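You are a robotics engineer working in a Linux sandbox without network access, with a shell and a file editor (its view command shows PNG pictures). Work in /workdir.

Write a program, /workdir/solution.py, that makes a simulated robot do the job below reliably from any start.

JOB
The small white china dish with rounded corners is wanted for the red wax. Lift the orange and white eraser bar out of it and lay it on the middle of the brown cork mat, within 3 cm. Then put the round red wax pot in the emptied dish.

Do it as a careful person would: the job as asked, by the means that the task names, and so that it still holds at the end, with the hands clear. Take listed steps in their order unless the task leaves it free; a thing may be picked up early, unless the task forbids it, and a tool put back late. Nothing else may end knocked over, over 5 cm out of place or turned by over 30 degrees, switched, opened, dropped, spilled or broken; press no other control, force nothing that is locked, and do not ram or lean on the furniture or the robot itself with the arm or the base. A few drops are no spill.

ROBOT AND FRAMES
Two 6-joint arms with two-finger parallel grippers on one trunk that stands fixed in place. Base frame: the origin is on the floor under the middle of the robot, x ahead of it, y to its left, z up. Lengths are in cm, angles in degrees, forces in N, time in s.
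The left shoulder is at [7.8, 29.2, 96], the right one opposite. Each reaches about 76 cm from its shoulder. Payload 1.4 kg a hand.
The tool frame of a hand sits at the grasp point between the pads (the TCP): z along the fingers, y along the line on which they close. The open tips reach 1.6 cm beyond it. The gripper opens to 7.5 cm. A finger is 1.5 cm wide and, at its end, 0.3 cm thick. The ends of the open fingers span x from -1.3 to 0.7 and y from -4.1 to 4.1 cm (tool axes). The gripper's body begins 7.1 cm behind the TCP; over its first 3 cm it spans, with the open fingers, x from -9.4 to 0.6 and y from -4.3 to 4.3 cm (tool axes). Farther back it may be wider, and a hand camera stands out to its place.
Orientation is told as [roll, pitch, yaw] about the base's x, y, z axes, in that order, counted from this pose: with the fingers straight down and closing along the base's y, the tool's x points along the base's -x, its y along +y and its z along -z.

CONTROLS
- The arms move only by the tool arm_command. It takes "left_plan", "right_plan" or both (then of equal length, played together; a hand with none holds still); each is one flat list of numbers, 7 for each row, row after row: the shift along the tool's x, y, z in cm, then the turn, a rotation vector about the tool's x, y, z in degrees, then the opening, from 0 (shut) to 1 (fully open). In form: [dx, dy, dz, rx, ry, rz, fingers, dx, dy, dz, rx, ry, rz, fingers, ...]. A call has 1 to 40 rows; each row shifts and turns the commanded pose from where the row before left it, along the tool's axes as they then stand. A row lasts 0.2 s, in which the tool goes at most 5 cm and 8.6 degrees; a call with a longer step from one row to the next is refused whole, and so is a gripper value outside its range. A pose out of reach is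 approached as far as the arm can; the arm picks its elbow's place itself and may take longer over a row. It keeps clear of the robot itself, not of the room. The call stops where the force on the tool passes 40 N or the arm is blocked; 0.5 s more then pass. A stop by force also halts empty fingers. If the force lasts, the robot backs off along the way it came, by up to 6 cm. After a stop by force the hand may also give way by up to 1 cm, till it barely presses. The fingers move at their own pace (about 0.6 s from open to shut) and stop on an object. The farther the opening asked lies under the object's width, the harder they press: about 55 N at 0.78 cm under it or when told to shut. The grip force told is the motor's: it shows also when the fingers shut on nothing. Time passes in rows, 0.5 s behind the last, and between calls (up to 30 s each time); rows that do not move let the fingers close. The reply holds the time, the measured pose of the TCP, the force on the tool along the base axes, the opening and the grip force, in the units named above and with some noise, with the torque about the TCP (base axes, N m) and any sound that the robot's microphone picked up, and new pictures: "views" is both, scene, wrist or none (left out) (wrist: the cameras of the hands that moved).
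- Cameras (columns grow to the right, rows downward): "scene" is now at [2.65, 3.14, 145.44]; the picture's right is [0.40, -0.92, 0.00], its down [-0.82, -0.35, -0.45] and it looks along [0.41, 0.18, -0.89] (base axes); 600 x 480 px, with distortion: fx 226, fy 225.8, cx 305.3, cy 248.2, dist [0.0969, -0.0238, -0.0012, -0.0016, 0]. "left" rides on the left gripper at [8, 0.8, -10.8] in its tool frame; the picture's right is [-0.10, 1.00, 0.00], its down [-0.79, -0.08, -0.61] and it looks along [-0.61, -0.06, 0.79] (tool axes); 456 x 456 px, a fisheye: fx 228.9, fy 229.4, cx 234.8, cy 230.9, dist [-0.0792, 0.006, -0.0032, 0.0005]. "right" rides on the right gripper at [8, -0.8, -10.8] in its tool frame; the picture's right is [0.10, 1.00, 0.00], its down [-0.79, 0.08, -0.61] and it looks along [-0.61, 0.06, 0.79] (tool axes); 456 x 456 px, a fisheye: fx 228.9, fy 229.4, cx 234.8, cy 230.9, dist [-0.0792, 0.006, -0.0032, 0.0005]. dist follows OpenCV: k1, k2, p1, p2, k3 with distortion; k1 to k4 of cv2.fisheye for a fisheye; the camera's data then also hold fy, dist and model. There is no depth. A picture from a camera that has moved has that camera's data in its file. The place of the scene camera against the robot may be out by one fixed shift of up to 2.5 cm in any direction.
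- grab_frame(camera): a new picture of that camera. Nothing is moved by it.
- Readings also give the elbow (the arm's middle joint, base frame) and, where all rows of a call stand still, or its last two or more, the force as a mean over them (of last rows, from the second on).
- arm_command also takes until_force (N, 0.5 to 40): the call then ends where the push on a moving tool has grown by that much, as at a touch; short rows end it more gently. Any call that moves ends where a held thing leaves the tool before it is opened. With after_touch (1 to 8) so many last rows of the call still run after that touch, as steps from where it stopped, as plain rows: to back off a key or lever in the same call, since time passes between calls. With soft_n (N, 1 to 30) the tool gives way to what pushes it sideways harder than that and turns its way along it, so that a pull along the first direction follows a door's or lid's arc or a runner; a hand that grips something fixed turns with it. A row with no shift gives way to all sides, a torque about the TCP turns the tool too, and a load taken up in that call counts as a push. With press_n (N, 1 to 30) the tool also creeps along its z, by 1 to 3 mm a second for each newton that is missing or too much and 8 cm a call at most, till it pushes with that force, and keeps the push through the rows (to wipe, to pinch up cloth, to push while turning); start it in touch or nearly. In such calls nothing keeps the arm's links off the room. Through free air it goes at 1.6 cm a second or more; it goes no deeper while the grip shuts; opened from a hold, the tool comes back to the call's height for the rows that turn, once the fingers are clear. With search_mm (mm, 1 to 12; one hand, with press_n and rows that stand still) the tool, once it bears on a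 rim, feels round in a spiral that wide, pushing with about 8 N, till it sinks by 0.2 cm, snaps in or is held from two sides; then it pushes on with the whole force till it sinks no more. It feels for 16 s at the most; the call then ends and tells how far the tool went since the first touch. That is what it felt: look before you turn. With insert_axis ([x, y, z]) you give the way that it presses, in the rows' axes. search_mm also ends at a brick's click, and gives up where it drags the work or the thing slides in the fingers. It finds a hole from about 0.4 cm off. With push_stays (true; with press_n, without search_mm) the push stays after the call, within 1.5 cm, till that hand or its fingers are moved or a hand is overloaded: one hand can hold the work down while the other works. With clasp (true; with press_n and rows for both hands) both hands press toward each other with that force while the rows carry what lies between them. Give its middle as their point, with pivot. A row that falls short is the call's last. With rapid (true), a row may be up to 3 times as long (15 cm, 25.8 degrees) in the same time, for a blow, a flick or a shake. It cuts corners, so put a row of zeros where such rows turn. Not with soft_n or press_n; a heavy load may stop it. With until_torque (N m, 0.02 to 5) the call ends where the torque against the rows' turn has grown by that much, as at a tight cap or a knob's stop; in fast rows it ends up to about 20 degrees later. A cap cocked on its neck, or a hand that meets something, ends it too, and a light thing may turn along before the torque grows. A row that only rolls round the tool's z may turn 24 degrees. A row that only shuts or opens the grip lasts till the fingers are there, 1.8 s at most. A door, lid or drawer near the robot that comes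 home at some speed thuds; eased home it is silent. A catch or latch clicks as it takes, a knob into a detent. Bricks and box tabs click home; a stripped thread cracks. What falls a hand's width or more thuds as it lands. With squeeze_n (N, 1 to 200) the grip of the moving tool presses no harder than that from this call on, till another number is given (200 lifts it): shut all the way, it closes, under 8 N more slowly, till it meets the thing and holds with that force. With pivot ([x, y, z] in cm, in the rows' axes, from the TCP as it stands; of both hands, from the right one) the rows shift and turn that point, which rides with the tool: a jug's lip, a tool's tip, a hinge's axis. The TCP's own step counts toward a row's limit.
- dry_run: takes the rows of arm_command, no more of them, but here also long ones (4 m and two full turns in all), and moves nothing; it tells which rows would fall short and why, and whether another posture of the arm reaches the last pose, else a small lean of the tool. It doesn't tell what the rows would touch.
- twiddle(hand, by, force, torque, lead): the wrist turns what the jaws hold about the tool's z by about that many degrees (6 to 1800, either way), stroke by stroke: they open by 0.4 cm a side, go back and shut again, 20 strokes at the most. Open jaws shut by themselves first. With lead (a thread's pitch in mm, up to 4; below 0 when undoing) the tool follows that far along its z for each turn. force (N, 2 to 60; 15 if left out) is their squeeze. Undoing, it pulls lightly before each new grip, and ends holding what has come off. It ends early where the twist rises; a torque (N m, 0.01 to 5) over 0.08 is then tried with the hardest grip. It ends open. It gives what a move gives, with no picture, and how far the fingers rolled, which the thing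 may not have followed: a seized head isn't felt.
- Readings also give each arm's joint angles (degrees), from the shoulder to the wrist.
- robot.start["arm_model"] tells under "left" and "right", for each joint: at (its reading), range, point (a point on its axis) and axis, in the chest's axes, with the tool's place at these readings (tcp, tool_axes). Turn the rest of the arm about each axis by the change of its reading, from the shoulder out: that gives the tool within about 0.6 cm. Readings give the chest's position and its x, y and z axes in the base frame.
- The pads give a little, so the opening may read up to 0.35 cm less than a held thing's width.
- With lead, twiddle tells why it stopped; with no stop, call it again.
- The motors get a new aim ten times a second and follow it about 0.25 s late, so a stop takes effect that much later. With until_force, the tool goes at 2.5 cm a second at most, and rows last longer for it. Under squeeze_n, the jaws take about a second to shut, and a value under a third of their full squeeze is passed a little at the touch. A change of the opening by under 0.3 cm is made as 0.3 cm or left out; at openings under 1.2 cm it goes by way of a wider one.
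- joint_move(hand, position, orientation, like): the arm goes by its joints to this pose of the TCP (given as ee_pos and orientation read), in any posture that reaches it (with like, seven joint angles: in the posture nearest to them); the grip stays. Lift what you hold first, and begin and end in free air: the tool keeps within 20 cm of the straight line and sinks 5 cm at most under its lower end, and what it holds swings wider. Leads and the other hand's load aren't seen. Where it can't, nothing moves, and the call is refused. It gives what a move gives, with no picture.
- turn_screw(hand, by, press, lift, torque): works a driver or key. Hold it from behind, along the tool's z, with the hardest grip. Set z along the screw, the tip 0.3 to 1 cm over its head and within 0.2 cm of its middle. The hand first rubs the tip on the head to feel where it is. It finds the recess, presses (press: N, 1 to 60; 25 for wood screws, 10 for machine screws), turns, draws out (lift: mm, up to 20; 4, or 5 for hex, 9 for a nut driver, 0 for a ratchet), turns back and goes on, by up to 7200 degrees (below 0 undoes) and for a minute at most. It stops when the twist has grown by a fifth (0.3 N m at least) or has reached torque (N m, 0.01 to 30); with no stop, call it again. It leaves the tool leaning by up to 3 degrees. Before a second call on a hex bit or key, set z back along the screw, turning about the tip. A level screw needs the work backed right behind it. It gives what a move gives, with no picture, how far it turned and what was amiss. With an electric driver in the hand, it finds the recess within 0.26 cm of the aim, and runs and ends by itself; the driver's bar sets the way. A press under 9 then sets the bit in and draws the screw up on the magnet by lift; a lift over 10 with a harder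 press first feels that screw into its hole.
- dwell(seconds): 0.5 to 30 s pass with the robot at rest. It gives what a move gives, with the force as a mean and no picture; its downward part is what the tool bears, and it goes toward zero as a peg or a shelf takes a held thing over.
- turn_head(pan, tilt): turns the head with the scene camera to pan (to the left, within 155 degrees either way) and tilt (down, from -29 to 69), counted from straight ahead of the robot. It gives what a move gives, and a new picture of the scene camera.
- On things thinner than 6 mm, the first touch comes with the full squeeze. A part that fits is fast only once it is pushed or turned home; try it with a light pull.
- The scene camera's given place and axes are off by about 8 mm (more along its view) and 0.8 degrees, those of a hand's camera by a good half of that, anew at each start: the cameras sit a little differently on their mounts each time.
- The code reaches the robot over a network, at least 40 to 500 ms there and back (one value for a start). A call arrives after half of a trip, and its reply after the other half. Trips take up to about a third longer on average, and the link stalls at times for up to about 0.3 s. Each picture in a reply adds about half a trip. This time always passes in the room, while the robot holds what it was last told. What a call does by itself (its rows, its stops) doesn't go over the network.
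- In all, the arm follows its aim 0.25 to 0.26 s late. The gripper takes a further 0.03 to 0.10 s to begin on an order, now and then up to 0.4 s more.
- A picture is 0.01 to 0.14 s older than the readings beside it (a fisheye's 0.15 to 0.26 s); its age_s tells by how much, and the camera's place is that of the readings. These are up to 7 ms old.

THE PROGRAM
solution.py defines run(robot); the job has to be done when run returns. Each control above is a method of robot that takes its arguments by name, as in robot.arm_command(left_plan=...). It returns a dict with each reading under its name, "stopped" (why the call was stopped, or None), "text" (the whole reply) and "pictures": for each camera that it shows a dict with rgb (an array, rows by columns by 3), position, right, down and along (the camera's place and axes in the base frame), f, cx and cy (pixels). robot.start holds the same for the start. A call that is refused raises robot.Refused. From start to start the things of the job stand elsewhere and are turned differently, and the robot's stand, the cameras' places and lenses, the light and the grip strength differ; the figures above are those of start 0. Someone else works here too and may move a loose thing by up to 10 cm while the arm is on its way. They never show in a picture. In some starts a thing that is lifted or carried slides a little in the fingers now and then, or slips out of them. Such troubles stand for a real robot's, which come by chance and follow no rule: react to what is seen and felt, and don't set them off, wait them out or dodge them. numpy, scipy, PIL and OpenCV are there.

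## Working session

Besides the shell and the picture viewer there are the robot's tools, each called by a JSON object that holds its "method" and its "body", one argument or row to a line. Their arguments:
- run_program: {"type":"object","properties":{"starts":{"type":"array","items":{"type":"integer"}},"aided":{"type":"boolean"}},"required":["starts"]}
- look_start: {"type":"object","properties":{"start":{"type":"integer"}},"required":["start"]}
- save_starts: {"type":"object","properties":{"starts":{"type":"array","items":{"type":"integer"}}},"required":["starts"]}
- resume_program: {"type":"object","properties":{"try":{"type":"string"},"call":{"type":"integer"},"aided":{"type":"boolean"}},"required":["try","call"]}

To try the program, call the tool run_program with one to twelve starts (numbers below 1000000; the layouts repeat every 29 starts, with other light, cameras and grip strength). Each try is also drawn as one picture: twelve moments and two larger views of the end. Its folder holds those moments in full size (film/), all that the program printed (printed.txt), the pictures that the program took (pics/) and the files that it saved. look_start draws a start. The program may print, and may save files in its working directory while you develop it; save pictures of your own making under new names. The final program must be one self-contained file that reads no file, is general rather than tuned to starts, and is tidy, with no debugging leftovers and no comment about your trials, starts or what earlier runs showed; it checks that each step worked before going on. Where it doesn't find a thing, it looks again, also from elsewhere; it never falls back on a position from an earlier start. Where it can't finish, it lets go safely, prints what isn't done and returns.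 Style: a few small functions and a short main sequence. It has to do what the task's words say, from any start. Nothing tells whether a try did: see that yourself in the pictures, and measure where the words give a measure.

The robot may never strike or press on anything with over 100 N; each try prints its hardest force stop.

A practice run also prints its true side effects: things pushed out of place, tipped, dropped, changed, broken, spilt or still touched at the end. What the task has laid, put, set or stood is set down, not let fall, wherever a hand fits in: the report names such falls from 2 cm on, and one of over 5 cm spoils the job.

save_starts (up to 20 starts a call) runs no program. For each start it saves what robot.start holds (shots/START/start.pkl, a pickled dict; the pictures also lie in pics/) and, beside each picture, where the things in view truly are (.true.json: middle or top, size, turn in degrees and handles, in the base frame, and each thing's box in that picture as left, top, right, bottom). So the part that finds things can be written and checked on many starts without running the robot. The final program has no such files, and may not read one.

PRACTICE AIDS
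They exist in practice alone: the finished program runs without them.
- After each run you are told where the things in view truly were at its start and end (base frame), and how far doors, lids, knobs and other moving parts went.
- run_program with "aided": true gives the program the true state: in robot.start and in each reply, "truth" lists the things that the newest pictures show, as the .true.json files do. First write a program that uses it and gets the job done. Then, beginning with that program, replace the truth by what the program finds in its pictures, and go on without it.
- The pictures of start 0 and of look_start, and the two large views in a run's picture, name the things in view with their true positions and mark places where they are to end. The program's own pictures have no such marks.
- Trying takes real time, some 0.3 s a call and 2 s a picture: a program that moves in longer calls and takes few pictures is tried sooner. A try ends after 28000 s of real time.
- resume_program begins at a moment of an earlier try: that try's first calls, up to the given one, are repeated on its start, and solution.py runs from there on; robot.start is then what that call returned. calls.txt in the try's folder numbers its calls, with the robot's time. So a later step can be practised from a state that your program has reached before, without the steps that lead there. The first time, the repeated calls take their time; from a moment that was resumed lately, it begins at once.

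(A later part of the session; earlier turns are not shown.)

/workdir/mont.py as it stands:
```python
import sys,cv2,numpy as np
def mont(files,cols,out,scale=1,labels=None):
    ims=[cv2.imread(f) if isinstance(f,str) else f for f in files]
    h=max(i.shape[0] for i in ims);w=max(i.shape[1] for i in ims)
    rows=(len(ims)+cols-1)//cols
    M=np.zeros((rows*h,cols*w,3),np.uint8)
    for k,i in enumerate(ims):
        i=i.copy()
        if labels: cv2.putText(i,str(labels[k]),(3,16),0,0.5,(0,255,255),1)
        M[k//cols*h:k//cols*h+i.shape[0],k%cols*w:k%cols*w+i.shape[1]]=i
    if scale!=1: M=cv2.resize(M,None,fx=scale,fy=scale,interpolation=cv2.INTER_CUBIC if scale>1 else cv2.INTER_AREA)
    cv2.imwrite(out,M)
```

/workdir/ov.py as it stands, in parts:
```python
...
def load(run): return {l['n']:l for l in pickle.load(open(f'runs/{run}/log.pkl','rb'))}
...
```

```bash
cd /workdir && cat src/p2.py
```

```text
# ---------------------------------------------------------------- the hands

DOWN = np.diag([-1.0, 1.0, -1.0])
TIP = np.array([0.0, 0.0, 1.5])
APEX = np.array([0.62, 0.0, 1.48])
FINGER = np.array([[0.65, 0, 1.55], [0.65, 0.25, 1.55], [-2, 0, -0.3], [0.65, 0, -7], [0.65, 2.5, -6.3]])
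WRIST = np.array([-4.3, 0.0, -24.1])
FULL_OPENING, SQUEEZE = 7.5, 22
EASY_REACH, FULL_REACH = 46.0, 51.0
LEANS = range(10, 41, 2)
EMPTY_HEIGHT, LOAD_HEIGHT = 7.5, 3.3


def tool_axes(yaw, lean):
    """The tool's axes with the fingers leaning from straight down toward the heading yaw."""
    return frame(yaw, -lean) @ DOWN


class Hand:
    """An arm with its gripper and camera. It is steered by its tip, the point between the fingertips.
    mount is how far the camera sits off its told place, error how far the hand is off its readings
    (as in View), and load the thing in the fingers."""

    def __init__(self, robot, side):
        self.robot, self.side, self.reading = robot, side, robot.start
        outward = 1 if side == "left" else -1
        self.shoulder, self.rest = np.array([6.0, 30.0 * outward, 96.0]), np.array([28.0, 39.0 * outward, 96.5])
        self.mount, self.error, self.opening = np.zeros(3), np.zeros(3), FULL_OPENING
        self.load = self.load_place = self.load_axes = None

    def read(self, name):
        return np.array(self.reading[f"{self.side}_{name}"])

    @property
    def read_axes(self):
        return frame(*self.read("orientation")[::-1]) @ DOWN

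    @property
    def axes(self):
        return turn([*self.error[1:], 0]) @ self.read_axes

    @property
    def tip(self):
        return self.read("ee_pos") + self.error[0] * UP + self.axes @ TIP

    @property
    def load_pose(self):
        angles = Rotation.from_matrix(self.axes @ self.load_axes).as_euler("ZYX", degrees=True)
        return np.r_[self.tip + self.axes @ self.load_place, angles]

    @property
    def lowest(self):
        """The height of the tip or, if it hangs lower, of the load."""
        return min(self.tip[2], self.load.body(self.load_pose)[:, 2].min()) if self.load else self.tip[2]

    def hold(self, shape, pose):
        self.load = shape
        self.load_place, self.load_axes = (pose[:3] - self.tip) @ self.axes, self.axes.T @ frame(*pose[3:])

    def holds(self):
        return self.load is not None and -0.6 < self.read("width") - self.load.size[1] < 0.3

    def bearing(self, point):
        return np.degrees(np.arctan2(point[1] - self.shoulder[1], point[0] - self.shoulder[0]))

    def strain(self, tip, yaw, lean):
        """How awkward the pose is for the arm; infinite where it is out of reach."""
        wrist = tip + tool_axes(yaw, lean) @ (WRIST - TIP)
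        stretch = np.hypot(apart(wrist, self.shoulder) - 2, wrist[2] - self.shoulder[2])
        twist = abs(wrap(yaw - self.bearing(wrist)))
        if stretch > FULL_REACH or twist > 100:
            return np.inf
        return lean + max(0, lean - 30) + 12 * max(0, stretch - EASY_REACH) + 0.15 * twist

    def play(self, rows, views="none", **options):
        plan = [float(number) for row in rows for number in (*row, self.opening / FULL_OPENING)]
        self.reading = self.robot.arm_command(**{f"{self.side}_plan": plan}, views=views, **options)
        return self.reading["stopped"]

    def move(self, tip, axes=None, step=3.0):
        """Go straight toward the pose, step cm a row. Tells why the move was stopped, if it was."""
        axes = self.axes if axes is None else axes
        shift = tip - self.tip - (axes - self.axes) @ TIP
        spin = Rotation.from_matrix(self.axes.T @ axes).as_rotvec(degrees=True)
        count = min(40, 1 + int(max(np.linalg.norm(shift) / step, np.linalg.norm(spin) / 7)))
        return self.play([np.r_[shift @ self.read_axes @ turn(spin * k / count), spin] / count for k in range(count)])

    def go(self, tip, axes=None):
        stopped = self.move(tip, axes, 1.5 if self.load else 3.0)
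        if stopped:
            raise Setback(f"the {self.side} hand was stopped: {stopped}")

    def rise(self):
        """Go straight up to the height for travel. Joint friction draws a rising hand toward the shoulder
        and leaves it short, so it is led a little outward and then corrected."""
        start = self.tip
        height = DESK + (LOAD_HEIGHT if self.load else EMPTY_HEIGHT)
        if self.lowest < height - 0.3:
            self.go(start + 0.4 * heading(self.bearing(start)) + 1.6 * UP)
        for _ in range(3):
            if self.lowest < height - 0.3:
                self.go(np.r_[start[:2], self.tip[2] + height - self.lowest])

    def sink(self, tip):
        """Ease down to the point, or till the soft arm meets something. Corrections toward or away from
        the shoulder are kept small, because larger ones reverse a joint and let the hand drop."""
        outward, spare = heading(self.bearing(tip)), self.tip[2] - tip[2] + 2.0
        while self.tip[2] > tip[2] + 0.12 and spare > 0:
            height = self.tip[2] - tip[2]
            drop = min(height, max(0.8, height / 2))
            aside = (tip - self.tip) * [1, 1, 0]
            aside += (np.clip(aside @ outward, -drop / 4, drop / 4) - aside @ outward) * outward
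            if self.move(self.tip + aside - drop * UP, step=0.8):
                return
            spare -= max(drop, 0.4)

    def travel(self, point, axes=None):
        """Go to over the point, clear of the things on the desk."""
        self.rise()
        self.go(np.r_[point[:2], min(self.tip[2], DESK + EMPTY_HEIGHT + 1)], axes)

    def park(self):
        if not self.load and np.linalg.norm(self.tip - self.rest) > 4:
            self.rise()
            self.go(self.rest, DOWN)

    def grip(self, opening):
        self.opening = opening
        self.play(np.zeros((3, 6)), squeeze_n=SQUEEZE)

    def release(self):
        self.grip(min(self.read("width") + 0.9, FULL_OPENING))
        self.load = None
        self.rise()

    def let_go(self):
        """Set down where the hand is whatever it still holds."""
        if self.holds():
            self.sink(self.tip - (self.lowest - DESK) * UP)
        if self.load:
            self.release()

    def look(self):
        """A view from the hand, without what its fingers and its load hide. The load is measured anew."""
        self.play(np.zeros((1, 6)), views="wrist")
        view = View(self.reading["pictures"][self.side], self.read("ee_pos"), self.read_axes @ self.mount,
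                    self.error, spread=(0.7, 2.2, 2.2))
        for side in (-1, 1):
            view.cover(self.tip + ((FINGER + [0, self.read("width") / 2, 0]) * [1, side, 1] - TIP) @ self.axes.T)
        if self.holds():
            seen = fit(view, self.load, self.load_pose, loose=True)
            if seen.score > 0.5:
                self.error = view.error = seen.error
                self.hold(self.load, seen.pose)
            view.cover(self.load.body(self.load_pose))
        return view

    def gauge(self, view):
        """Correct the camera's mount by where it sees the fingertips. Tells whether the mount was right already."""
        apex, span = self.tip + self.axes @ (APEX - TIP), self.axes[:, 1] * (self.read("width") + 0.36)
        pixels = [fingertip(view, apex + side * span / 2) for side in (-1, 1)]
        if any(pixel is None for pixel in pixels):
            return False
        rays = view.rays(pixels)
        depths = np.linalg.lstsq(np.c_[-rays[0], rays[1]], span, rcond=None)[0]
        change = (apex - view.camera()[0] - depths @ rays / 2) @ self.axes
        if np.linalg.norm(self.mount + change) > 1.8 or np.linalg.norm(depths * [-1, 1] @ rays - span) > 0.3:
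            return False
        settled = np.linalg.norm(change) < 0.2
        self.mount += change / 2 if settled else change
        return settled


# ---------------------------------------------------------------- the desk

HEAD_POSES = [(0, 56), (-15, 50), (15, 62), (-30, 60), (20, 45)]
FLOORS = {DISH: 0.4, MAT: 0.6}


class Lost(Setback):
    """A thing is not in sight."""


class Desk:
    """The hands, and where the things were last seen."""

    def __init__(self, robot):
        self.robot, self.poses, self.head_poses = robot, {}, cycle(HEAD_POSES)
        self.hands = [Hand(robot, "right"), Hand(robot, "left")]

    def make_way(self, hand=None):
        for other in self.hands:
            if other is not hand:
                other.park()

    def resting(self, shape, pose):
        """The pose, laid level on what is under it."""
        floors = [z for base, z in FLOORS.items() if shape not in FLOORS and base in self.poses
                  and base.outside(self.poses[base], pose[:3]) < 0]
        return np.r_[pose[:2], DESK + max(floors, default=0), pose[3], 0, 0]

    def find(self, view, shape):
        """Note the thing's pose if the view shows it, and tell whether it does."""
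        guesses = candidates(view, shape) + ([self.poses[shape]] if shape in self.poses else [])
        fits = [fit(view, shape, self.resting(shape, pose)) for pose in guesses]
        best = max(fits, key=lambda one: one.score, default=None)
        if best is None or best.score < (0.4 if shape is POT else 0.55):
            return False
        view.error, view.certainty = best.error, best.certainty
        self.poses[shape] = best.pose
        return True

    def sight(self, hand, *wanted):
        """Find the things with the hand's camera. The dish and the mat, if near, steady the measurement."""
        view = hand.look()
        for shape in (DISH, MAT, ERASER, POT):
            if shape in wanted or (shape in FLOORS and apart(self.poses[shape], hand.tip) < 10):
                if not self.find(view, shape) and shape in wanted:
                    raise Lost(f"the {shape.name} is not in sight")
        hand.error = view.error

    def views(self):
        """Views of the whole work area: from the head, and then from each free hand in turn."""
        self.make_way()
        for pan, tilt in islice(self.head_poses, len(HEAD_POSES)):
            yield View(self.robot.turn_head(pan=pan, tilt=tilt)["pictures"]["scene"])
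        if not any(hand.load for hand in self.hands):
            for hand in self.hands:
                self.make_way(hand)
                for yaw in np.array([0, -25, -50]) * np.sign(hand.shoulder[1]):
                    hand.go(np.r_[(hand.shoulder + 48 * heading(yaw))[:2], DESK + 14], tool_axes(yaw, 20))
                    yield hand.look()

    def survey(self, *shapes):
        for view in self.views():
            shapes = [shape for shape in shapes if not self.find(view, shape)]
            if not shapes:
                return
        raise Lost("cannot find the " + " or the ".join(shape.name for shape in shapes))

    def search(self, hand, shape):
        """Find a thing again: from where the hand is, from farther back, and then from everywhere."""
        for back in (0, 5, 6):
            hand.travel(hand.tip - back * heading(hand.bearing(hand.tip)))
            try:
                return self.sight(hand, shape)
            except Lost:
                continue
        self.survey(shape)


# ---------------------------------------------------------------- the job

Task = namedtuple("Task", "thing base opening words")
Grasp = namedtuple("Grasp", "cost hand yaw put_yaw lean")

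TASKS = [Task(ERASER, MAT, 3.4, "the eraser is not on the middle of the cork mat"),
         Task(POT, DISH, 6.2, "the wax pot is not in the dish")]


def calibrate(desk, hand):
    """Hold the fingertips in front of the light mat till the hand's camera measures them twice alike."""
    desk.make_way(hand)
    hand.opening = 3.8
    yaw = hand.bearing(desk.poses[MAT])
    lean = min(LEANS, key=lambda lean: hand.strain(desk.poses[MAT][:3] - 7 * heading(yaw) + 6 * UP, yaw, lean))
    axes = tool_axes(yaw, lean)
    line_of_sight = axes @ [-7.4, 0, 12.3]
    for height in (5.5, 5, 4.5, 4, 3.5):
        tip = desk.poses[MAT][:3] + FLOORS[MAT] * UP + line_of_sight * height / line_of_sight[2]
        if apart(tip, hand.tip) > 2:
            hand.travel(tip, axes)
        hand.sink(tip)
        view = hand.look()
        if hand.gauge(view):
            return
        desk.find(view, MAT)
        hand.error = view.error


def clearance(desk, task, yaw, lean):
    """The least gap between the wall of the dish and the fingers, when they are open round the thing."""
    edges = np.array([[0.7, 0.2, 0], [-0.8, 0.2, 0], [0.7, 0.5, -2], [-0.5, 0.45, -1.5], [-1.6, 0.4, -1]])
    edges = np.vstack([(edges + [0, task.opening / 2, 0]) * [1, side, 1] for side in (-1, 1)])
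    points = desk.poses[task.thing][:3] + edges @ tool_axes(yaw, lean).T
    return np.abs(DISH.outside(desk.poses[DISH], points) + 0.15).min() - 0.15


def plan(desk, task):
    """The easiest way to take the thing that also lets it be set down on its base. The eraser is taken
    across its width; in the dish there is room for the fingers only along the dish's length."""
    pose, base = desk.poses[task.thing], desk.poses[task.base]
    yaws = pose[3] + np.array([0, 180]) if task.thing is ERASER else range(-120, 121, 10)
    put_yaws = base[3] + np.array([90, 270] if task.base is DISH else [0, 90, 180, 270])
    grasps = []
    for hand in desk.hands:
        for lean in LEANS:
            put_cost, put_yaw = min((hand.strain(base[:3] + 2 * UP, yaw, lean), yaw) for yaw in put_yaws)
            for yaw in yaws if put_cost < np.inf else []:
                tightness = max(0, 1 - clearance(desk, task, yaw, lean))
                cost = put_cost + hand.strain(pose[:3] + 2 * UP, yaw, lean) + 100 * tightness
                grasps.append(Grasp(cost, hand, yaw, put_yaw, lean))
    best = min(grasps, key=lambda grasp: grasp.cost, default=None)
    if best is None or best.cost == np.inf:
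        raise Setback(f"the {task.thing.name} is out of reach")
    return best


def steer(hand, aim, heights):
    """Bring the tip down to the goal that aim() sights anew at each height, and tell how far off it ends.
    The last stretch is begun only from right over the goal."""
    lead = np.zeros(3)
    goal, axes = aim()
    for slack in (0.3, 0.35, 0.45, 0.6):
        hand.travel(goal + lead, axes)
        goal, axes = aim()
        for height in heights:
            if apart(goal, hand.tip) < 1.8:
                hand.sink(goal + height * UP)
                goal, axes = aim()
        if apart(goal, hand.tip) < slack:
            hand.sink(goal)
            return hand.tip - aim()[0]
        if apart(goal, hand.tip) < 1.2:
            lead += (goal - hand.tip) / 2
    raise Setback("the hand does not settle over its goal")


def hover(desk, task, grasp):
    desk.make_way(grasp.hand)
    grasp.hand.rise()
    grasp.hand.opening = task.opening
    grasp.hand.travel(desk.poses[task.thing], tool_axes(grasp.yaw, grasp.lean))


def pick(desk, task, grasp):
    hand, thing, planned = grasp.hand, task.thing, desk.poses[task.thing]

    def aim():
        desk.sight(hand, thing)
        pose = desk.poses[thing]
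        if apart(pose, planned) > 2.5:
            raise Setback(f"the {thing.name} has moved")
        yaw = grasp.yaw + (wrap(pose[3] - grasp.yaw, 180) if thing is ERASER else 0)
        return pose[:3] + (0.28 + 0.7 * np.sin(np.radians(grasp.lean))) * UP, tool_axes(yaw, grasp.lean)

    miss = steer(hand, aim, (4.5, 2.3))
    if np.hypot(*miss[:2]) > 0.8 or miss[2] > 0.35:
        raise Setback(f"the fingers did not get round the {thing.name}")
    hand.grip(0)
    hand.hold(thing, desk.poses[thing])
    if not hand.holds():
        raise Setback(f"the fingers did not take the {thing.name}")


def put(desk, task, grasp):
    hand, thing, base = grasp.hand, task.thing, task.base

    def aim():
        if not hand.holds():
            raise Setback(f"the {thing.name} has slipped out of the fingers")
        desk.sight(hand, base)
        pose, middle = desk.poses[base], thing.body(hand.load_pose).mean(axis=0)
        shift = np.r_[pose[:2] - middle[:2], pose[2] + FLOORS[base] - hand.lowest]
        return hand.tip + shift, tool_axes(grasp.put_yaw + wrap(pose[3] - grasp.put_yaw, 90), grasp.lean)

    for _ in range(3):
        hand.travel(desk.poses[base], tool_axes(grasp.put_yaw, grasp.lean))
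        try:
            if steer(hand, aim, (2.2,))[2] < 0.6:
                hand.release()
                return desk.sight(hand, base, thing)
        except Lost:
            if not hand.load:
                raise
            desk.search(hand, base)
    raise Setback(f"the {thing.name} does not go down on the {base.name}")


def in_place(desk, task):
    pose, base = desk.poses[task.thing], desk.poses[task.base]
    return apart(pose, base) < 2 and task.base.outside(base, pose[:3]) < -2.2


def carry_out(desk, task):
    """Look at the thing from close by, and move it to its base till it is seen to lie there."""
    for _ in range(8):
        grasp = plan(desk, task)
        try:
            hover(desk, task, grasp)
            desk.sight(grasp.hand, task.thing)
            if not in_place(desk, task):
                rough, grasp = grasp, plan(desk, task)
                if grasp.hand is not rough.hand:
                    hover(desk, task, grasp)
                pick(desk, task, grasp)
                put(desk, task, grasp)
            if in_place(desk, task):
                return
        except Setback as why:
            print(f"Trying again: {why}.")
            grasp.hand.let_go()
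            desk.search(grasp.hand, task.thing)
    raise Setback("no try worked")


def run(robot):
    desk, undone = Desk(robot), list(TASKS)
    try:
        desk.survey(DISH, MAT, ERASER, POT)
        for hand in desk.hands:
            calibrate(desk, hand)
        while undone:
            carry_out(desk, undone[0])
            undone.pop(0)
    except Setback as why:
        print(f"Not done ({why}):", "; ".join(task.words for task in undone))
    for hand in desk.hands:
        hand.let_go()
        hand.park()
```

```bash
cd /workdir && cat src/dev.py build.sh summ.py ov.py ev.py; ls runs | tail -30
```

```text
# ======================================================================= practice logging
import pickle as _pickle, time as _time, traceback as _tb, sys as _sys
_LOG = []; _TXT = []
def _note(*a):
    _TXT.append(" ".join(str(x) for x in a))
def _f(x): return "[" + " ".join("%.2f" % v if i < 3 else "%.0f" % v for i, v in enumerate(x)) + "]"
def _stack():
    fr = _sys._getframe(2); names = []
    while fr and fr.f_code.co_name != "run":
        names.append(fr.f_code.co_name); fr = fr.f_back
    return ">".join(n for n in names[::-1] if n not in ("play", "_play", "move", "_move", "call", "carry_out", "go", "<listcomp>", "<genexpr>"))
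class _Proxy:
    def __init__(s, r): s._r = r; s.start = r.start; s.Refused = r.Refused; s.n = 0
    def __getattr__(s, name):
        def call(**k):
            r = getattr(s._r, name)(**k); s.n += 1
            _LOG.append(dict(n=s.n, name=name, args=k, where=_stack(), reply={a: b for a, b in r.items() if a != "pictures"},
                             pics={c: dict(p, rgb=cv2.imencode(".png", p["rgb"])[1]) for c, p in r["pictures"].items()}))
            if name != "arm_command": _note(s.n, name, k)
            return r
        return call
_play0, _move0, _fit0 = Hand.play, Hand.move, fit
_goal = [None]
def _move(self, tip, *a, **k):
    _goal[0] = np.array(tip); return _move0(self, tip, *a, **k)
def _play(self, rows, **k):
    out = _play0(self, rows, **k); g = _goal[0]; _goal[0] = None
    _LOG[-1].update(side=self.side, tip=self.tip, axes=self.axes, mount=self.mount.copy(), error=self.error.copy(), load=(self.load.name, self.load_pose) if self.load else None)
    ax = self.axes
    _note(self.robot.n, "t%.1f" % self.reading["time"], self.side[0], _LOG[-1]["where"], "tip", _f(self.tip),
          "miss " + _f(self.tip - g) if g is not None else "", "yaw %.0f lean %.0f" % (np.degrees(np.arctan2(-ax[0, 1], ax[1, 1])), np.degrees(np.arccos(-ax[2, 2]))),
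          "w", self.read("width"), "g", self.read("gripper_force"), "F", self.read("force"), "STOP " + str(out) if out else "")
    return out
_fits = []
def fit(view, shape, pose, *a, **k):
    f = _fit0(view, shape, pose, *a, **k); _fits.append(f)
    if _sys._getframe(1).f_code.co_name not in ("find", "<listcomp>", "<genexpr>"):
        _note("      fit", shape.name, "%.2f" % f.score, _f(f.pose), _f(f.error)); _LOG[-1].setdefault("fits", []).append((shape.name, tuple(f)))
    return f
_find0 = Desk.find
def _find(self, view, shape, *a, **k):
    _fits.clear(); ok = _find0(self, view, shape, *a, **k)
    F = sorted(_fits, key=lambda f: -f.score)
    if F:
        other = max([g.score for g in F if apart(g.pose, F[0].pose) > 1.5] + [0])
        _note("      find", shape.name, "ok" if ok else "NO", "%.2f/%.2f" % (F[0].score, other), _f(F[0].pose), _f(F[0].error), "n", len(F))
        _LOG[-1].setdefault("fits", []).append((shape.name, tuple(F[0])))
    else: _note("      find", shape.name, "NO candidates")
    return ok
_gauge0 = Hand.gauge
def _gauge(self, view):
    ok = _gauge0(self, view); _note("      mount" if ok else "      gauge", _f(self.mount)); return ok
_init0 = Setback.__init__
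def _init(self, *a):
    _init0(self, *a); _note("   SETBACK", *a)
Hand.play, Hand.move, Desk.find, Hand.gauge, Setback.__init__ = _play, _move, _find, _gauge, _init
_run0 = run
def run(robot):
    t0 = _time.process_time()
    try:
        _run0(_Proxy(robot))
    except Exception:
        _note(_tb.format_exc()); print(_tb.format_exc()[-600:])
    _note("cpu %.1f" % (_time.process_time() - t0))
    open("log.txt", "w").write("\n".join(_TXT) + "\n"); _pickle.dump(_LOG, open("log.pkl", "wb"))
#!/bin/sh
cd /workdir
if [ "$1" = final ]; then cat src/p1.py src/p2.py > solution.py; else cat src/p1.py src/p2.py src/dev.py > solution.py; fi
python -m py_compile solution.py && wc -l solution.py
import sys,pickle,glob,re,numpy as np
np.set_printoptions(precision=2,suppress=True,linewidth=200)
for d in sorted(glob.glob(f'runs/{sys.argv[1]}_start*'),key=lambda d:int(d.split('start')[1])):
    T=open(d+'/log.txt').read().splitlines()
    print(d[5:],'calls',sum(l[:1].isdigit() for l in T),T[-1],'|',' '.join(l.split('mount')[1] for l in T if ' mount ' in l))
    last=''
    for l in T:
        if l[:1].isdigit(): last=l
        if 'SETBACK' in l or 'Traceback' in l: print('    ',last.split(' tip')[0][:70],'::',l.strip()[:170])
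import sys,pickle,numpy as np,cv2,glob
sys.path.insert(0,'src')
exec(open('src/p1.py').read()+open('src/p2.py').read())
from mont import mont
SH={s.name:s for s in (MAT,DISH,POT,ERASER)}
def load(run): return {l['n']:l for l in pickle.load(open(f'runs/{run}/log.pkl','rb'))}
def view_of(l,spread=(0.7,2.2,2.2)):
    c,p=next(iter(l['pics'].items()));p=dict(p,rgb=cv2.imdecode(p['rgb'],1))
    if c=='scene': return View(p)
    r=l['reply'];R=Rotation.from_euler('xyz',r[c+'_orientation'],degrees=True).as_matrix()@DOWN
    return View(p,np.array(r[c+'_ee_pos']),R@l['mount'],l['error'],spread)
def overlay(v,fits,size=400,half=None,centre=None):
    pts=[];
    for name,f in fits:
        sh=SH[name];pose=f[1];err=f[2]
        P,Nn=sh.placed(pose);facing=((v.camera(err)[0]-P)*Nn).sum(1)>0;used=np.where(facing,sh.near,sh.far)>=FAINT
        found,across,clear=v.edges(P[used],Nn[used],sh.colours[used],err,1.75);px=v.project(P[used],err)
        ok=clear*(np.abs(((px-found)*across).sum(1))<1);pts.append((px,ok))
    if centre is None: centre=pts[-1][0].mean(0)
    half=half or max(30,np.ptp(pts[-1][0],axis=0).max()*0.9);S=size/2/half
    M=np.array([[S,0,-(centre[0]-half)*S],[0,S,-(centre[1]-half)*S]])
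    im=cv2.warpAffine(v.rgb[...,::-1],M,(size,size),flags=cv2.INTER_CUBIC)
    for px,ok in pts:
        for q,o in zip(px@M[:,:2].T+M[:,2],ok): cv2.circle(im,(int(q[0]*16),int(q[1]*16)),24,(0,255,0) if o>.7 else (0,255,255) if o>0.2 else (255,0,255),-1,cv2.LINE_AA,4)
    return im
if __name__=='__main__':
    ims=[];lab=[];full='-f' in sys.argv
    for a in [a for a in sys.argv[1:] if a!='-f']:
        run,ns=a.split(':');L=load(run)
        for n in ns.split(','):
            l=L[int(n)];v=view_of(l);F=l.get('fits',[])
            ims.append(overlay(v,F,456,228,(228,228)) if full or not F else overlay(v,F));lab.append(f"{run[4:]}:{n} "+' '.join('%.2f'%f[0] for _,f in F))
    mont(ims,min(4,len(ims)),'v/o.png',labels=lab)
# offline scoring of every logged picture against the truth
from ov import *
from multiprocessing import Pool
np.set_printoptions(precision=2,suppress=True,linewidth=200)
N={DISH:'china paint palette',POT:'sealed wax pot',MAT:'cork piercing mat',ERASER:'eraser'}
def truth_of(l):
    T={}
    for t in l['reply'].get('truth',[]):
        for sh,n in N.items():
            if t['name']==n and 'centre' in t: T[sh]=np.r_[t['centre'][:2],t['foot_top_z'][0],t['yaw']]
    return T
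def covered(l):
    v=view_of(l)
    if 'side' in l:
        w=l['reply'][l['side']+'_width']
        for s in(-1,1): v.cover(l['tip']+((FINGER+[0,w/2,0])*[1,s,1]-TIP)@l['axes'].T)
    return v
if __name__=='__main__':
    l=[l for l in load('007_start1').values() if l['pics']][5];print([t for t in l['reply']['truth'] if t['name'] in N.values()])
002_start1
004_start0
005_start1
005_start10
005_start11
005_start2
005_start3
005_start5
005_start7
005_start8
006_start0
006_start8
007_start1
007_start10
007_start11
007_start2
007_start3
007_start4
007_start5
007_start6
007_start7
007_start9
008_start12
008_start13
008_start14
008_start15
008_start6
008_start7
```

```bash
cd /workdir && python summ.py 008; sed -n 1,400p runs/008_start7/log.txt | cut -c1-190 | awk 'NR>=60 && NR<=175'
```

```text
008_start6 calls 133 cpu 7.1 |  [-0.20 -0.29 -0.63]  [-0.01 0.28 -0.43]
     84 t105.7 r pick>steer>aim>sight>look :: SETBACK the wax pot has moved
008_start7 calls 164 cpu 9.3 |  [-0.33 0.20 0.62]  [-0.00 0.49 0.12]
     113 t137.2 r put>steer>aim>sight>look :: SETBACK the dish is not in sight
     129 t153.3 r put>steer>aim>sight>look :: SETBACK the dish is not in sight
     145 t169.4 r put>steer>aim>sight>look :: SETBACK the dish is not in sight
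     149 t173.5 r put>search>sight>look :: SETBACK the wax pot does not go down on the dish
008_start12 calls 131 cpu 8.3 |  [0.19 0.50 -0.27]
008_start13 calls 129 cpu 7.6 |  [0.22 0.05 -0.14]  [-0.27 -0.19 -0.07]
     85 t121.8 r pick>steer>aim>sight>look :: SETBACK the wax pot has moved
008_start14 calls 113 cpu 7.4 |  [-0.25 -0.26 0.28]  [0.49 -0.19 -0.62]
008_start15 calls 172 cpu 10.9 |  [-0.31 -0.07 0.58]  [0.44 0.24 -0.80]
     108 t143.8 r put>steer>aim>sight>look :: SETBACK the dish is not in sight
     135 t172.2 r put>steer>aim>sight>look :: SETBACK the dish is not in sight
     153 t191.3 r put>steer>aim>sight>look :: SETBACK the dish is not in sight
     157 t195.8 r put>search>sight>look :: SETBACK the wax pot does not go down on the dish
42 t58.4 r pick>steer>sink tip [52.01 -8.54 81.45] miss [-0.11 0.09 -0.08] yaw -46 lean 30 w 3.4 g 0.1 F [ 0.3 -0.1  1.7] 
43 t59.2 r pick>steer>aim>sight>look tip [52.01 -8.54 81.44]  yaw -45 lean 30 w 3.4 g 0.0 F [-0.1  0.8  1.2] 
      find dish ok 0.98/0.38 [52.00 -8.62 76.00 134 0 -0] [-0.12 -0.15 -0.28] n 11
      find eraser ok 1.00/0.63 [52.00 -8.61 76.39 314 -0 -0] [-0.10 -0.13 -0.28] n 9
44 t60.6 r pick>steer>sink tip [52.07 -8.60 80.37] miss [0.08 0.01 -0.02] yaw -46 lean 30 w 3.4 g 0.0 F [-0.3 -0.4  1.5] 
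45 t61.7 r pick>steer>sink tip [51.94 -8.60 79.63] miss [-0.05 0.01 0.06] yaw -46 lean 30 w 3.4 g 0.2 F [-0.6 -1.8  1.5] 
46 t62.5 r pick>steer>sink tip [51.97 -8.60 79.17] miss [-0.03 0.01 -0.15] yaw -46 lean 30 w 3.4 g 0.0 F [ 0.1 -0.4  1.1] 
47 t63.4 r pick>steer>aim>sight>look tip [51.97 -8.60 79.17]  yaw -46 lean 30 w 3.4 g 0.0 F [-0.3 -0.2  1.9] 
      find dish ok 0.86/0.57 [51.97 -8.62 76.00 134 0 -0] [-0.09 -0.04 0.02] n 7
      find eraser ok 0.98/0.60 [52.05 -8.69 76.36 314 0 -0] [-0.05 -0.05 0.01] n 13
48 t64.8 r pick>steer>sink tip [52.07 -8.60 78.13] miss [0.03 0.09 0.03] yaw -46 lean 30 w 3.4 g 0.0 F [-0.4 -2.4  1. ] 
49 t65.8 r pick>steer>sink tip [52.14 -8.58 77.42] miss [0.09 0.12 0.09] yaw -46 lean 30 w 3.4 g 0.1 F [0.2 1.  1.6] 
50 t66.7 r pick>steer>sink tip [52.07 -8.67 77.08] miss [-0.00 0.01 0.09] yaw -46 lean 30 w 3.4 g 0.1 F [-0.1 -0.2  1.4] 
51 t67.5 r pick>steer>aim>sight>look tip [52.06 -8.69 77.00]  yaw -46 lean 30 w 3.4 g 0.1 F [ 0.2 -0.2  1.7] 
      find dish ok 0.69/0.30 [52.08 -8.78 76.00 134 0 0] [-0.06 0.22 0.03] n 7
      find eraser ok 0.90/0.56 [52.33 -9.04 76.32 314 0 -0] [0.02 0.09 -0.11] n 5
52 t69.7 r pick>grip tip [51.93 -8.73 76.88]  yaw -46 lean 30 w 2.12 g 19.1 F [-0.8 -0.9  2. ] 
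53 t70.7 r put>travel>rise tip [52.06 -8.72 77.92] miss [-0.24 -0.16 -0.56] yaw -46 lean 30 w 2.12 g 19.0 F [-4.9 -3.6 -1.1] 
54 t71.8 r put>travel>rise tip [51.47 -8.98 78.54] miss [-0.46 -0.25 -1.35] yaw -46 lean 29 w 2.12 g 18.5 F [ 2.4  1.  -3.3] 
55 t72.6 r put>travel>rise tip [52.19 -8.67 80.42] miss [0.26 0.05 0.48] yaw -46 lean 29 w 2.12 g 19.2 F [ 2.2  1.9 -1.1] 
56 t75.9 r put>travel tip [47.81 8.21 81.70] miss [0.32 -0.22 1.28] yaw 44 lean 31 w 2.12 g 18.6 F [-6.9 -7.2  0.2] 
57 t76.7 r put>steer>aim>sight>look tip [47.83 8.21 81.71]  yaw 44 lean 31 w 2.12 g 19.5 F [-3.4 -3.4  0.5] 
      fit eraser 0.66 [47.43 7.68 81.37 43 -0 -1] [-0.19 0.14 -0.13]
      find cork mat ok 0.97/0.55 [47.48 8.39 76.00 134 -0 -0] [-0.34 -0.73 -0.01] n 11
58 t77.8 r put>steer>travel tip [47.84 8.87 81.30] miss [-0.04 -0.04 -0.05] yaw 44 lean 30 w 2.12 g 18.2 F [-7.8 -7.1 -0.8] 
59 t78.7 r put>steer>aim>sight>look tip [47.84 8.90 81.31]  yaw 45 lean 30 w 2.12 g 19.2 F [-5.4 -3.8 -0.9] 
      fit eraser 0.69 [47.37 8.21 81.24 44 1 -1] [-0.40 -0.71 -0.03]
      find cork mat ok 1.00/0.55 [47.50 8.40 76.00 134 -0 -0] [-0.38 -0.75 -0.02] n 9
60 t80.0 r put>steer>sink tip [47.92 9.01 80.13] miss [-0.05 -0.06 0.05] yaw 45 lean 29 w 2.12 g 19.4 F [-7.7 -7.5  0.5] 
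61 t81.0 r put>steer>sink tip [48.02 9.13 79.49] miss [0.05 0.06 0.15] yaw 45 lean 30 w 2.12 g 18.6 F [-1.9 -2.7  1.5] 
62 t81.9 r put>steer>sink tip [48.21 9.26 79.23] miss [0.24 0.19 0.34] yaw 45 lean 30 w 2.12 g 18.7 F [1.1 1.1 2.1] 
63 t82.7 r put>steer>sink tip [48.07 9.21 78.72] miss [-0.06 -0.01 -0.17] yaw 45 lean 30 w 2.12 g 19.1 F [ 0.4 -0.2  1.6] 
64 t83.6 r put>steer>aim>sight>look tip [48.07 9.20 78.71]  yaw 45 lean 30 w 2.12 g 18.4 F [-0.1  0.1  2.1] 
      fit eraser 0.74 [47.31 8.18 78.79 44 2 -0] [-0.47 -0.73 -0.08]
      find cork mat ok 1.00/0.57 [47.47 8.41 76.00 134 -0 -0] [-0.34 -0.85 -0.13] n 12
65 t84.9 r put>steer>sink tip [48.02 9.17 77.28] miss [-0.19 -0.24 -0.39] yaw 45 lean 29 w 2.12 g 18.2 F [0.7 0.9 0.1] 
66 t85.8 r put>steer>sink tip [48.11 9.30 76.89] miss [0.00 -0.02 0.29] yaw 45 lean 30 w 2.12 g 19.0 F [-5.4 -6.5  2.7] 
67 t86.6 r put>steer>sink tip [48.15 9.36 76.89] miss [-0.00 0.00 0.29] yaw 45 lean 30 w 2.12 g 18.5 F [-5.3 -5.2  3.7] 
68 t87.5 r put>steer>sink tip [48.28 9.50 76.88] miss [0.07 0.10 0.28] yaw 45 lean 30 w 2.12 g 18.3 F [-7.9 -8.2  4.4] 
69 t88.3 r put>steer>sink tip [48.43 9.64 76.92] miss [0.19 0.20 0.32] yaw 45 lean 30 w 2.12 g 18.8 F [1.2 0.5 3.3] 
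70 t89.2 r put>steer>sink tip [48.70 9.90 76.91] miss [0.31 0.32 0.31] yaw 45 lean 31 w 2.12 g 18.8 F [-0.4 -2.3  4.2] 
71 t90.1 r put>steer>sink tip [48.72 9.94 76.89] miss [0.07 0.11 0.29] yaw 45 lean 31 w 2.12 g 18.6 F [5.8 5.  5.2] 
72 t90.9 r put>steer>sink tip [48.74 9.92 76.82] miss [0.05 0.05 0.22] yaw 45 lean 31 w 2.12 g 19.1 F [2.8 2.7 7.5] 
73 t91.8 r put>steer>aim>sight>look tip [48.74 9.93 76.83]  yaw 45 lean 31 w 2.12 g 18.8 F [1.8 1.9 6.6] 
      fit eraser 0.76 [47.88 8.78 76.99 44 2 -0] [-0.38 -0.82 -0.19]
      find cork mat ok 0.97/0.52 [47.44 8.46 76.00 134 -0 -0] [-0.26 -0.93 -0.12] n 11
74 t93.7 r put>release>grip tip [48.84 9.89 77.05]  yaw 44 lean 32 w 3.02 g 0.0 F [ 1.   0.5 -0.7] 
75 t94.5 r put>release>rise tip [48.74 9.84 77.00] miss [-0.39 -0.31 -1.65] yaw 45 lean 31 w 3.02 g 0.1 F [-5.9 -7.4  1.7] 
76 t95.8 r put>release>rise tip [48.33 9.50 81.58] miss [-0.50 -0.38 -1.92] yaw 45 lean 29 w 3.02 g 0.0 F [ 1.1 -1.  -2.4] 
77 t96.6 r put>release>rise tip [49.12 10.19 85.00] miss [0.29 0.30 1.50] yaw 45 lean 30 w 3.02 g 0.0 F [-7.5 -6.8 -1.1] 
78 t97.5 r put>sight>look tip [49.14 10.18 85.03]  yaw 45 lean 30 w 3.02 g 0.1 F [-3.4 -4.4 -0.5] 
      find cork mat ok 0.97/0.57 [47.45 8.30 76.00 134 0 -0] [-0.41 -1.07 0.05] n 6
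      find eraser ok 1.00/0.69 [48.75 9.79 76.55 44 0 -0] [-0.35 -0.95 -0.02] n 5
79 t99.8 r hover>travel tip [58.17 -2.78 83.17] miss [-0.30 0.04 -1.33] yaw 30 lean 34 w 6.24 g 0.0 F [-2.8 -0.8 -1.1] 
80 t100.7 r sight>look tip [58.16 -2.75 83.20]  yaw 30 lean 34 w 6.24 g 0.0 F [ 3.7  1.7 -1. ] 
      find dish ok 0.80/0.34 [51.97 -8.64 76.00 134 0 0] [-0.12 -0.42 0.00] n 11
      find wax pot ok 0.77/0.07 [60.91 -1.44 76.01 41 0 0] [-0.14 -0.48 0.03] n 6
81 t101.9 r pick>steer>aim>sight>look tip [58.16 -2.74 83.43]  yaw 30 lean 35 w 6.24 g 0.1 F [ 3.2  1.5 -1.3] 
      find dish ok 0.81/0.00 [52.02 -8.60 76.00 134 0 0] [-0.06 -0.07 -0.26] n 7
      find wax pot ok 0.73/0.16 [60.89 -1.45 76.01 29 -0 -0] [-0.14 -0.46 0.13] n 7
82 t103.0 r pick>steer>travel tip [60.92 -1.34 84.91] miss [0.03 0.10 1.48] yaw 30 lean 41 w 6.24 g 0.0 F [-11.8  -6.1   0.8] 
83 t103.9 r pick>steer>aim>sight>look tip [60.93 -1.34 84.94]  yaw 30 lean 41 w 6.24 g 0.1 F [-7.3 -2.7  0.3] 
      find wax pot ok 0.73/0.14 [60.91 -1.37 76.00 41 0 -0] [-0.08 -0.27 -0.01] n 7
84 t105.3 r pick>steer>sink tip [61.07 -1.28 83.41] miss [0.16 0.09 0.29] yaw 30 lean 42 w 6.24 g 0.0 F [3.4 1.6 1.8] 
85 t106.4 r pick>steer>sink tip [60.96 -1.30 82.43] miss [0.05 0.08 0.11] yaw 30 lean 42 w 6.24 g 0.1 F [0.  1.2 3. ] 
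86 t107.4 r pick>steer>sink tip [60.90 -1.34 81.47] miss [-0.01 0.03 -0.16] yaw 30 lean 42 w 6.24 g 0.0 F [3.3 2.4 0.9] 
87 t108.3 r pick>steer>sink tip [60.83 -1.40 81.17] miss [-0.08 -0.03 -0.06] yaw 30 lean 41 w 6.24 g 0.2 F [-5.3 -1.6  1.4] 
88 t109.1 r pick>steer>aim>sight>look tip [60.84 -1.40 81.17]  yaw 30 lean 41 w 6.24 g 0.1 F [-2.4  0.8  1.2] 
      find wax pot ok 0.70/0.06 [60.86 -1.41 76.00 41 -0 0] [-0.10 -0.41 -0.10] n 5
89 t110.3 r pick>steer>sink tip [60.88 -1.36 80.20] miss [0.02 0.05 0.12] yaw 30 lean 42 w 6.24 g 0.0 F [-0.7  0.6  2.6] 
90 t111.4 r pick>steer>sink tip [60.87 -1.40 79.43] miss [0.01 0.01 0.03] yaw 30 lean 42 w 6.24 g 0.0 F [-0.3  0.8  1.5] 
91 t112.2 r pick>steer>sink tip [60.80 -1.46 78.85] miss [-0.07 -0.05 -0.18] yaw 30 lean 41 w 6.24 g 0.1 F [-5.2 -1.3  2.2] 
92 t113.1 r pick>steer>aim>sight>look tip [60.80 -1.46 78.86]  yaw 30 lean 41 w 6.24 g 0.1 F [-2.2 -0.4  1.5] 
      find wax pot ok 0.67/0.05 [60.87 -1.44 76.00 41 -0 0] [-0.12 -0.46 -0.13] n 4
93 t114.3 r pick>steer>sink tip [60.89 -1.45 77.88] miss [0.02 -0.01 0.09] yaw 30 lean 41 w 6.24 g 0.1 F [0.3 0.4 1.3] 
94 t115.4 r pick>steer>sink tip [60.92 -1.43 77.14] miss [0.05 0.01 0.06] yaw 30 lean 42 w 6.24 g 0.1 F [-0.6  0.4  0.9] 
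95 t116.2 r pick>steer>sink tip [60.88 -1.42 76.68] miss [0.01 0.02 -0.05] yaw 30 lean 41 w 6.24 g 0.0 F [0.8 0.8 1.8] 
96 t117.1 r pick>steer>aim>sight>look tip [60.88 -1.42 76.68]  yaw 30 lean 41 w 6.24 g 0.1 F [0.2 1.4 1.5] 
      find wax pot ok 0.59/0.41 [61.12 -1.24 76.00 41 -0 0] [-0.05 -1.11 -0.16] n 6
97 t119.5 r pick>grip tip [60.97 -1.36 76.61]  yaw 30 lean 42 w 4.2 g 18.3 F [-4.  -1.4  0.9] 
98 t120.5 r put>travel>rise tip [60.74 -1.49 77.18] miss [-0.58 -0.32 -1.03] yaw 30 lean 40 w 4.2 g 18.4 F [-4.1 -0.7 -1.4] 
99 t121.6 r put>travel>rise tip [60.53 -1.56 78.39] miss [-0.44 -0.20 -1.59] yaw 30 lean 39 w 4.2 g 18.3 F [ 4.4  3.3 -4.1] 
100 t122.7 r put>travel>rise tip [61.12 -1.39 80.25] miss [0.15 -0.04 0.21] yaw 30 lean 39 w 4.2 g 18.4 F [-1.5 -0.6 -4.4] 
101 t125.0 r put>travel tip [52.22 -8.39 80.76] miss [0.20 0.21 0.51] yaw 44 lean 41 w 4.2 g 17.9 F [ 6.8  3.5 -2.4] 
102 t125.8 r put>steer>aim>sight>look tip [52.20 -8.39 80.72]  yaw 44 lean 41 w 4.2 g 18.3 F [ 4.6  1.5 -2.6] 
      fit wax pot 0.50 [52.03 -8.83 80.20 54 1 -2] [-0.14 -1.04 -0.03]
      find dish ok 0.82/0.38 [52.07 -8.86 76.00 134 0 0] [-0.10 -0.89 -0.06] n 11
103 t127.0 r put>steer>travel tip [52.01 -9.03 80.62] miss [0.07 -0.02 -0.05] yaw 44 lean 40 w 4.2 g 18.5 F [-1.1  0.6 -2.6] 
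104 t127.8 r put>steer>aim>sight>look tip [52.01 -9.01 80.64]  yaw 44 lean 40 w 4.2 g 18.9 F [ 1.2  1.  -2.9] 
      fit wax pot 0.54 [51.65 -9.65 80.16 55 2 -2] [-0.23 -0.82 0.05]
      find dish ok 0.80/0.28 [52.06 -8.84 76.00 134 0 0] [-0.12 -0.45 -0.26] n 13
105 t129.1 r put>steer>sink tip [52.21 -8.64 80.77] miss [0.24 -0.19 0.93] yaw 44 lean 41 w 4.2 g 18.1 F [-1.5  0.4  0.5] 
106 t130.2 r put>steer>sink tip [52.29 -8.32 80.13] miss [0.00 -0.02 0.22] yaw 44 lean 41 w 4.2 g 18.7 F [-3.8 -2.8  2.8] 
107 t131.2 r put>steer>sink tip [52.35 -8.21 79.23] miss [-0.08 0.03 -0.10] yaw 45 lean 41 w 4.2 g 18.3 F [-0.3 -0.6  1.1] 
108 t132.1 r put>steer>sink tip [52.35 -8.23 78.96] miss [-0.07 0.01 -0.09] yaw 45 lean 41 w 4.2 g 19.2 F [-1.7 -1.4  1. ] 
109 t132.9 r put>steer>aim>sight>look tip [52.35 -8.23 78.97]  yaw 45 lean 41 w 4.2 g 18.3 F [-2.2 -1.8  1.5] 
      fit wax pot 0.38 [53.02 -7.67 78.39 55 -5 -1] [0.09 -0.68 -0.19]
      find dish ok 0.82/0.32 [51.87 -8.65 76.00 134 -0 -0] [-0.05 -0.74 -0.16] n 11
110 t134.2 r put>steer>sink tip [52.64 -8.01 78.38] miss [0.40 0.04 0.44] yaw 45 lean 42 w 4.2 g 18.5 F [ 1.7 -0.4  1.5] 
111 t135.3 r put>steer>sink tip [52.66 -7.84 77.98] miss [0.26 0.13 0.40] yaw 45 lean 42 w 4.2 g 18.8 F [ 0.6 -0.6  2.4] 
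112 t136.3 r put>steer>sink tip [52.35 -7.89 76.89] miss [-0.13 0.03 -0.29] yaw 45 lean 42 w 4.2 g 18.6 F [-0.9 -1.2  3.1] 
113 t137.2 r put>steer>aim>sight>look tip [52.35 -7.88 76.90]  yaw 45 lean 42 w 4.2 g 18.8 F [ 0.4 -0.8  2.1] 
      fit wax pot 0.37 [47.67 -13.30 77.03 55 2 2] [-0.55 -0.38 -0.78]
      find dish NO 0.43/0.43 [48.90 3.59 76.00 133 0 -0] [-0.20 -0.61 0.49] n 19
   SETBACK the dish is not in sight
114 t138.6 r put>search>travel>rise tip [52.13 -7.94 76.96] miss [-0.58 -0.23 -1.55] yaw 45 lean 41 w 4.2 g 18.8 F [-2.7 -2.3 -2.6] 
115 t139.7 r put>search>travel>rise tip [52.14 -7.96 79.54] miss [-0.21 -0.07 -0.22] yaw 45 lean 40 w 4.2 g 18.6 F [ 0.9  0.3 -3.5] 
116 t140.5 r put>search>travel tip [52.33 -7.85 79.79] miss [-0.02 0.04 0.25] yaw 45 lean 40 w 4.2 g 18.8 F [-1.9 -0.4 -2.1] 
117 t141.3 r put>search>sight>look tip [52.33 -7.84 79.80]  yaw 45 lean 40 w 4.2 g 18.4 F [-1.5 -1.6 -2.4] 
      fit wax pot 0.52 [52.22 -8.34 79.43 55 -0 -4] [-0.04 -0.75 -0.04]
      find dish ok 0.83/0.31 [52.25 -8.24 76.00 133 0 0] [-0.09 -0.69 -0.03] n 11
118 t142.5 r put>travel tip [52.25 -8.14 79.63] miss [-0.00 0.11 -0.12] yaw 44 lean 40 w 4.2 g 18.7 F [-2.2 -1.2 -2.4] 
119 t143.3 r put>steer>aim>sight>look tip [52.26 -8.16 79.64]  yaw 44 lean 40 w 4.2 g 19.0 F [ 1.4 -0.6 -2.5] 
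      fit wax pot 0.41 [52.28 -8.63 79.31 54 -2 -7] [-0.14 -0.71 0.18]
      find dish ok 0.84/0.30 [52.30 -8.34 76.00 133 -0 0] [-0.12 -0.72 -0.17] n 11
120 t144.5 r put>steer>travel tip [52.61 -7.98 79.78] miss [0.14 -0.11 0.16] yaw 43 lean 40 w 4.2 g 18.5 F [-3.1 -2.4 -1.3] 
```

```bash
cd /workdir && python ov.py 008_start7:51,57,64,73,102,104,109,113 && python - <<'E'
import pickle
s=pickle.load(open('shots/0/start.pkl','rb'))
for j in s['arm_model']['right']['joints'] if 'joints' in s['arm_model']['right'] else [s['arm_model']['right']]: print(j)
E
```

```text
{'at': [39.43, 7.63, 0.0, 89.23, 82.91, 89.61, 39.39], 'range': [[-148.0, 173.0], [-88.0, 118.0], [0.0, 0.0], [2.0, 175.0], [-88.0, 88.0], [2.0, 178.0], [-118.0, 118.0]], 'point': [[6.0, -30.0, -4.09], [7.54, -28.73, 0.0], [7.54, -28.73, 0.0], [10.25, -26.5, 26.17], [29.59, -10.6, 29.19], [32.67, -8.07, 21.81], [29.61, -10.55, 18.26]], 'axis': [[0.0, 0.0, 1.0], [-0.6351, 0.7724, 0.0], [0.0, 0.0, 0.0], [-0.6351, 0.7724, 0.0], [-0.6351, 0.7724, 0.0], [-0.7724, -0.6351, -0.0039], [-0.0013, 0.0077, -1.0]], 'slides': [False, False, False, False, False, False, False], 'tcp': [25.2, -10.46, 5.17], 'tool_axes': [[-1.0, -0.0008, 0.0013], [-0.0007, 1.0, 0.0077], [-0.0013, 0.0077, -1.0]]}
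```

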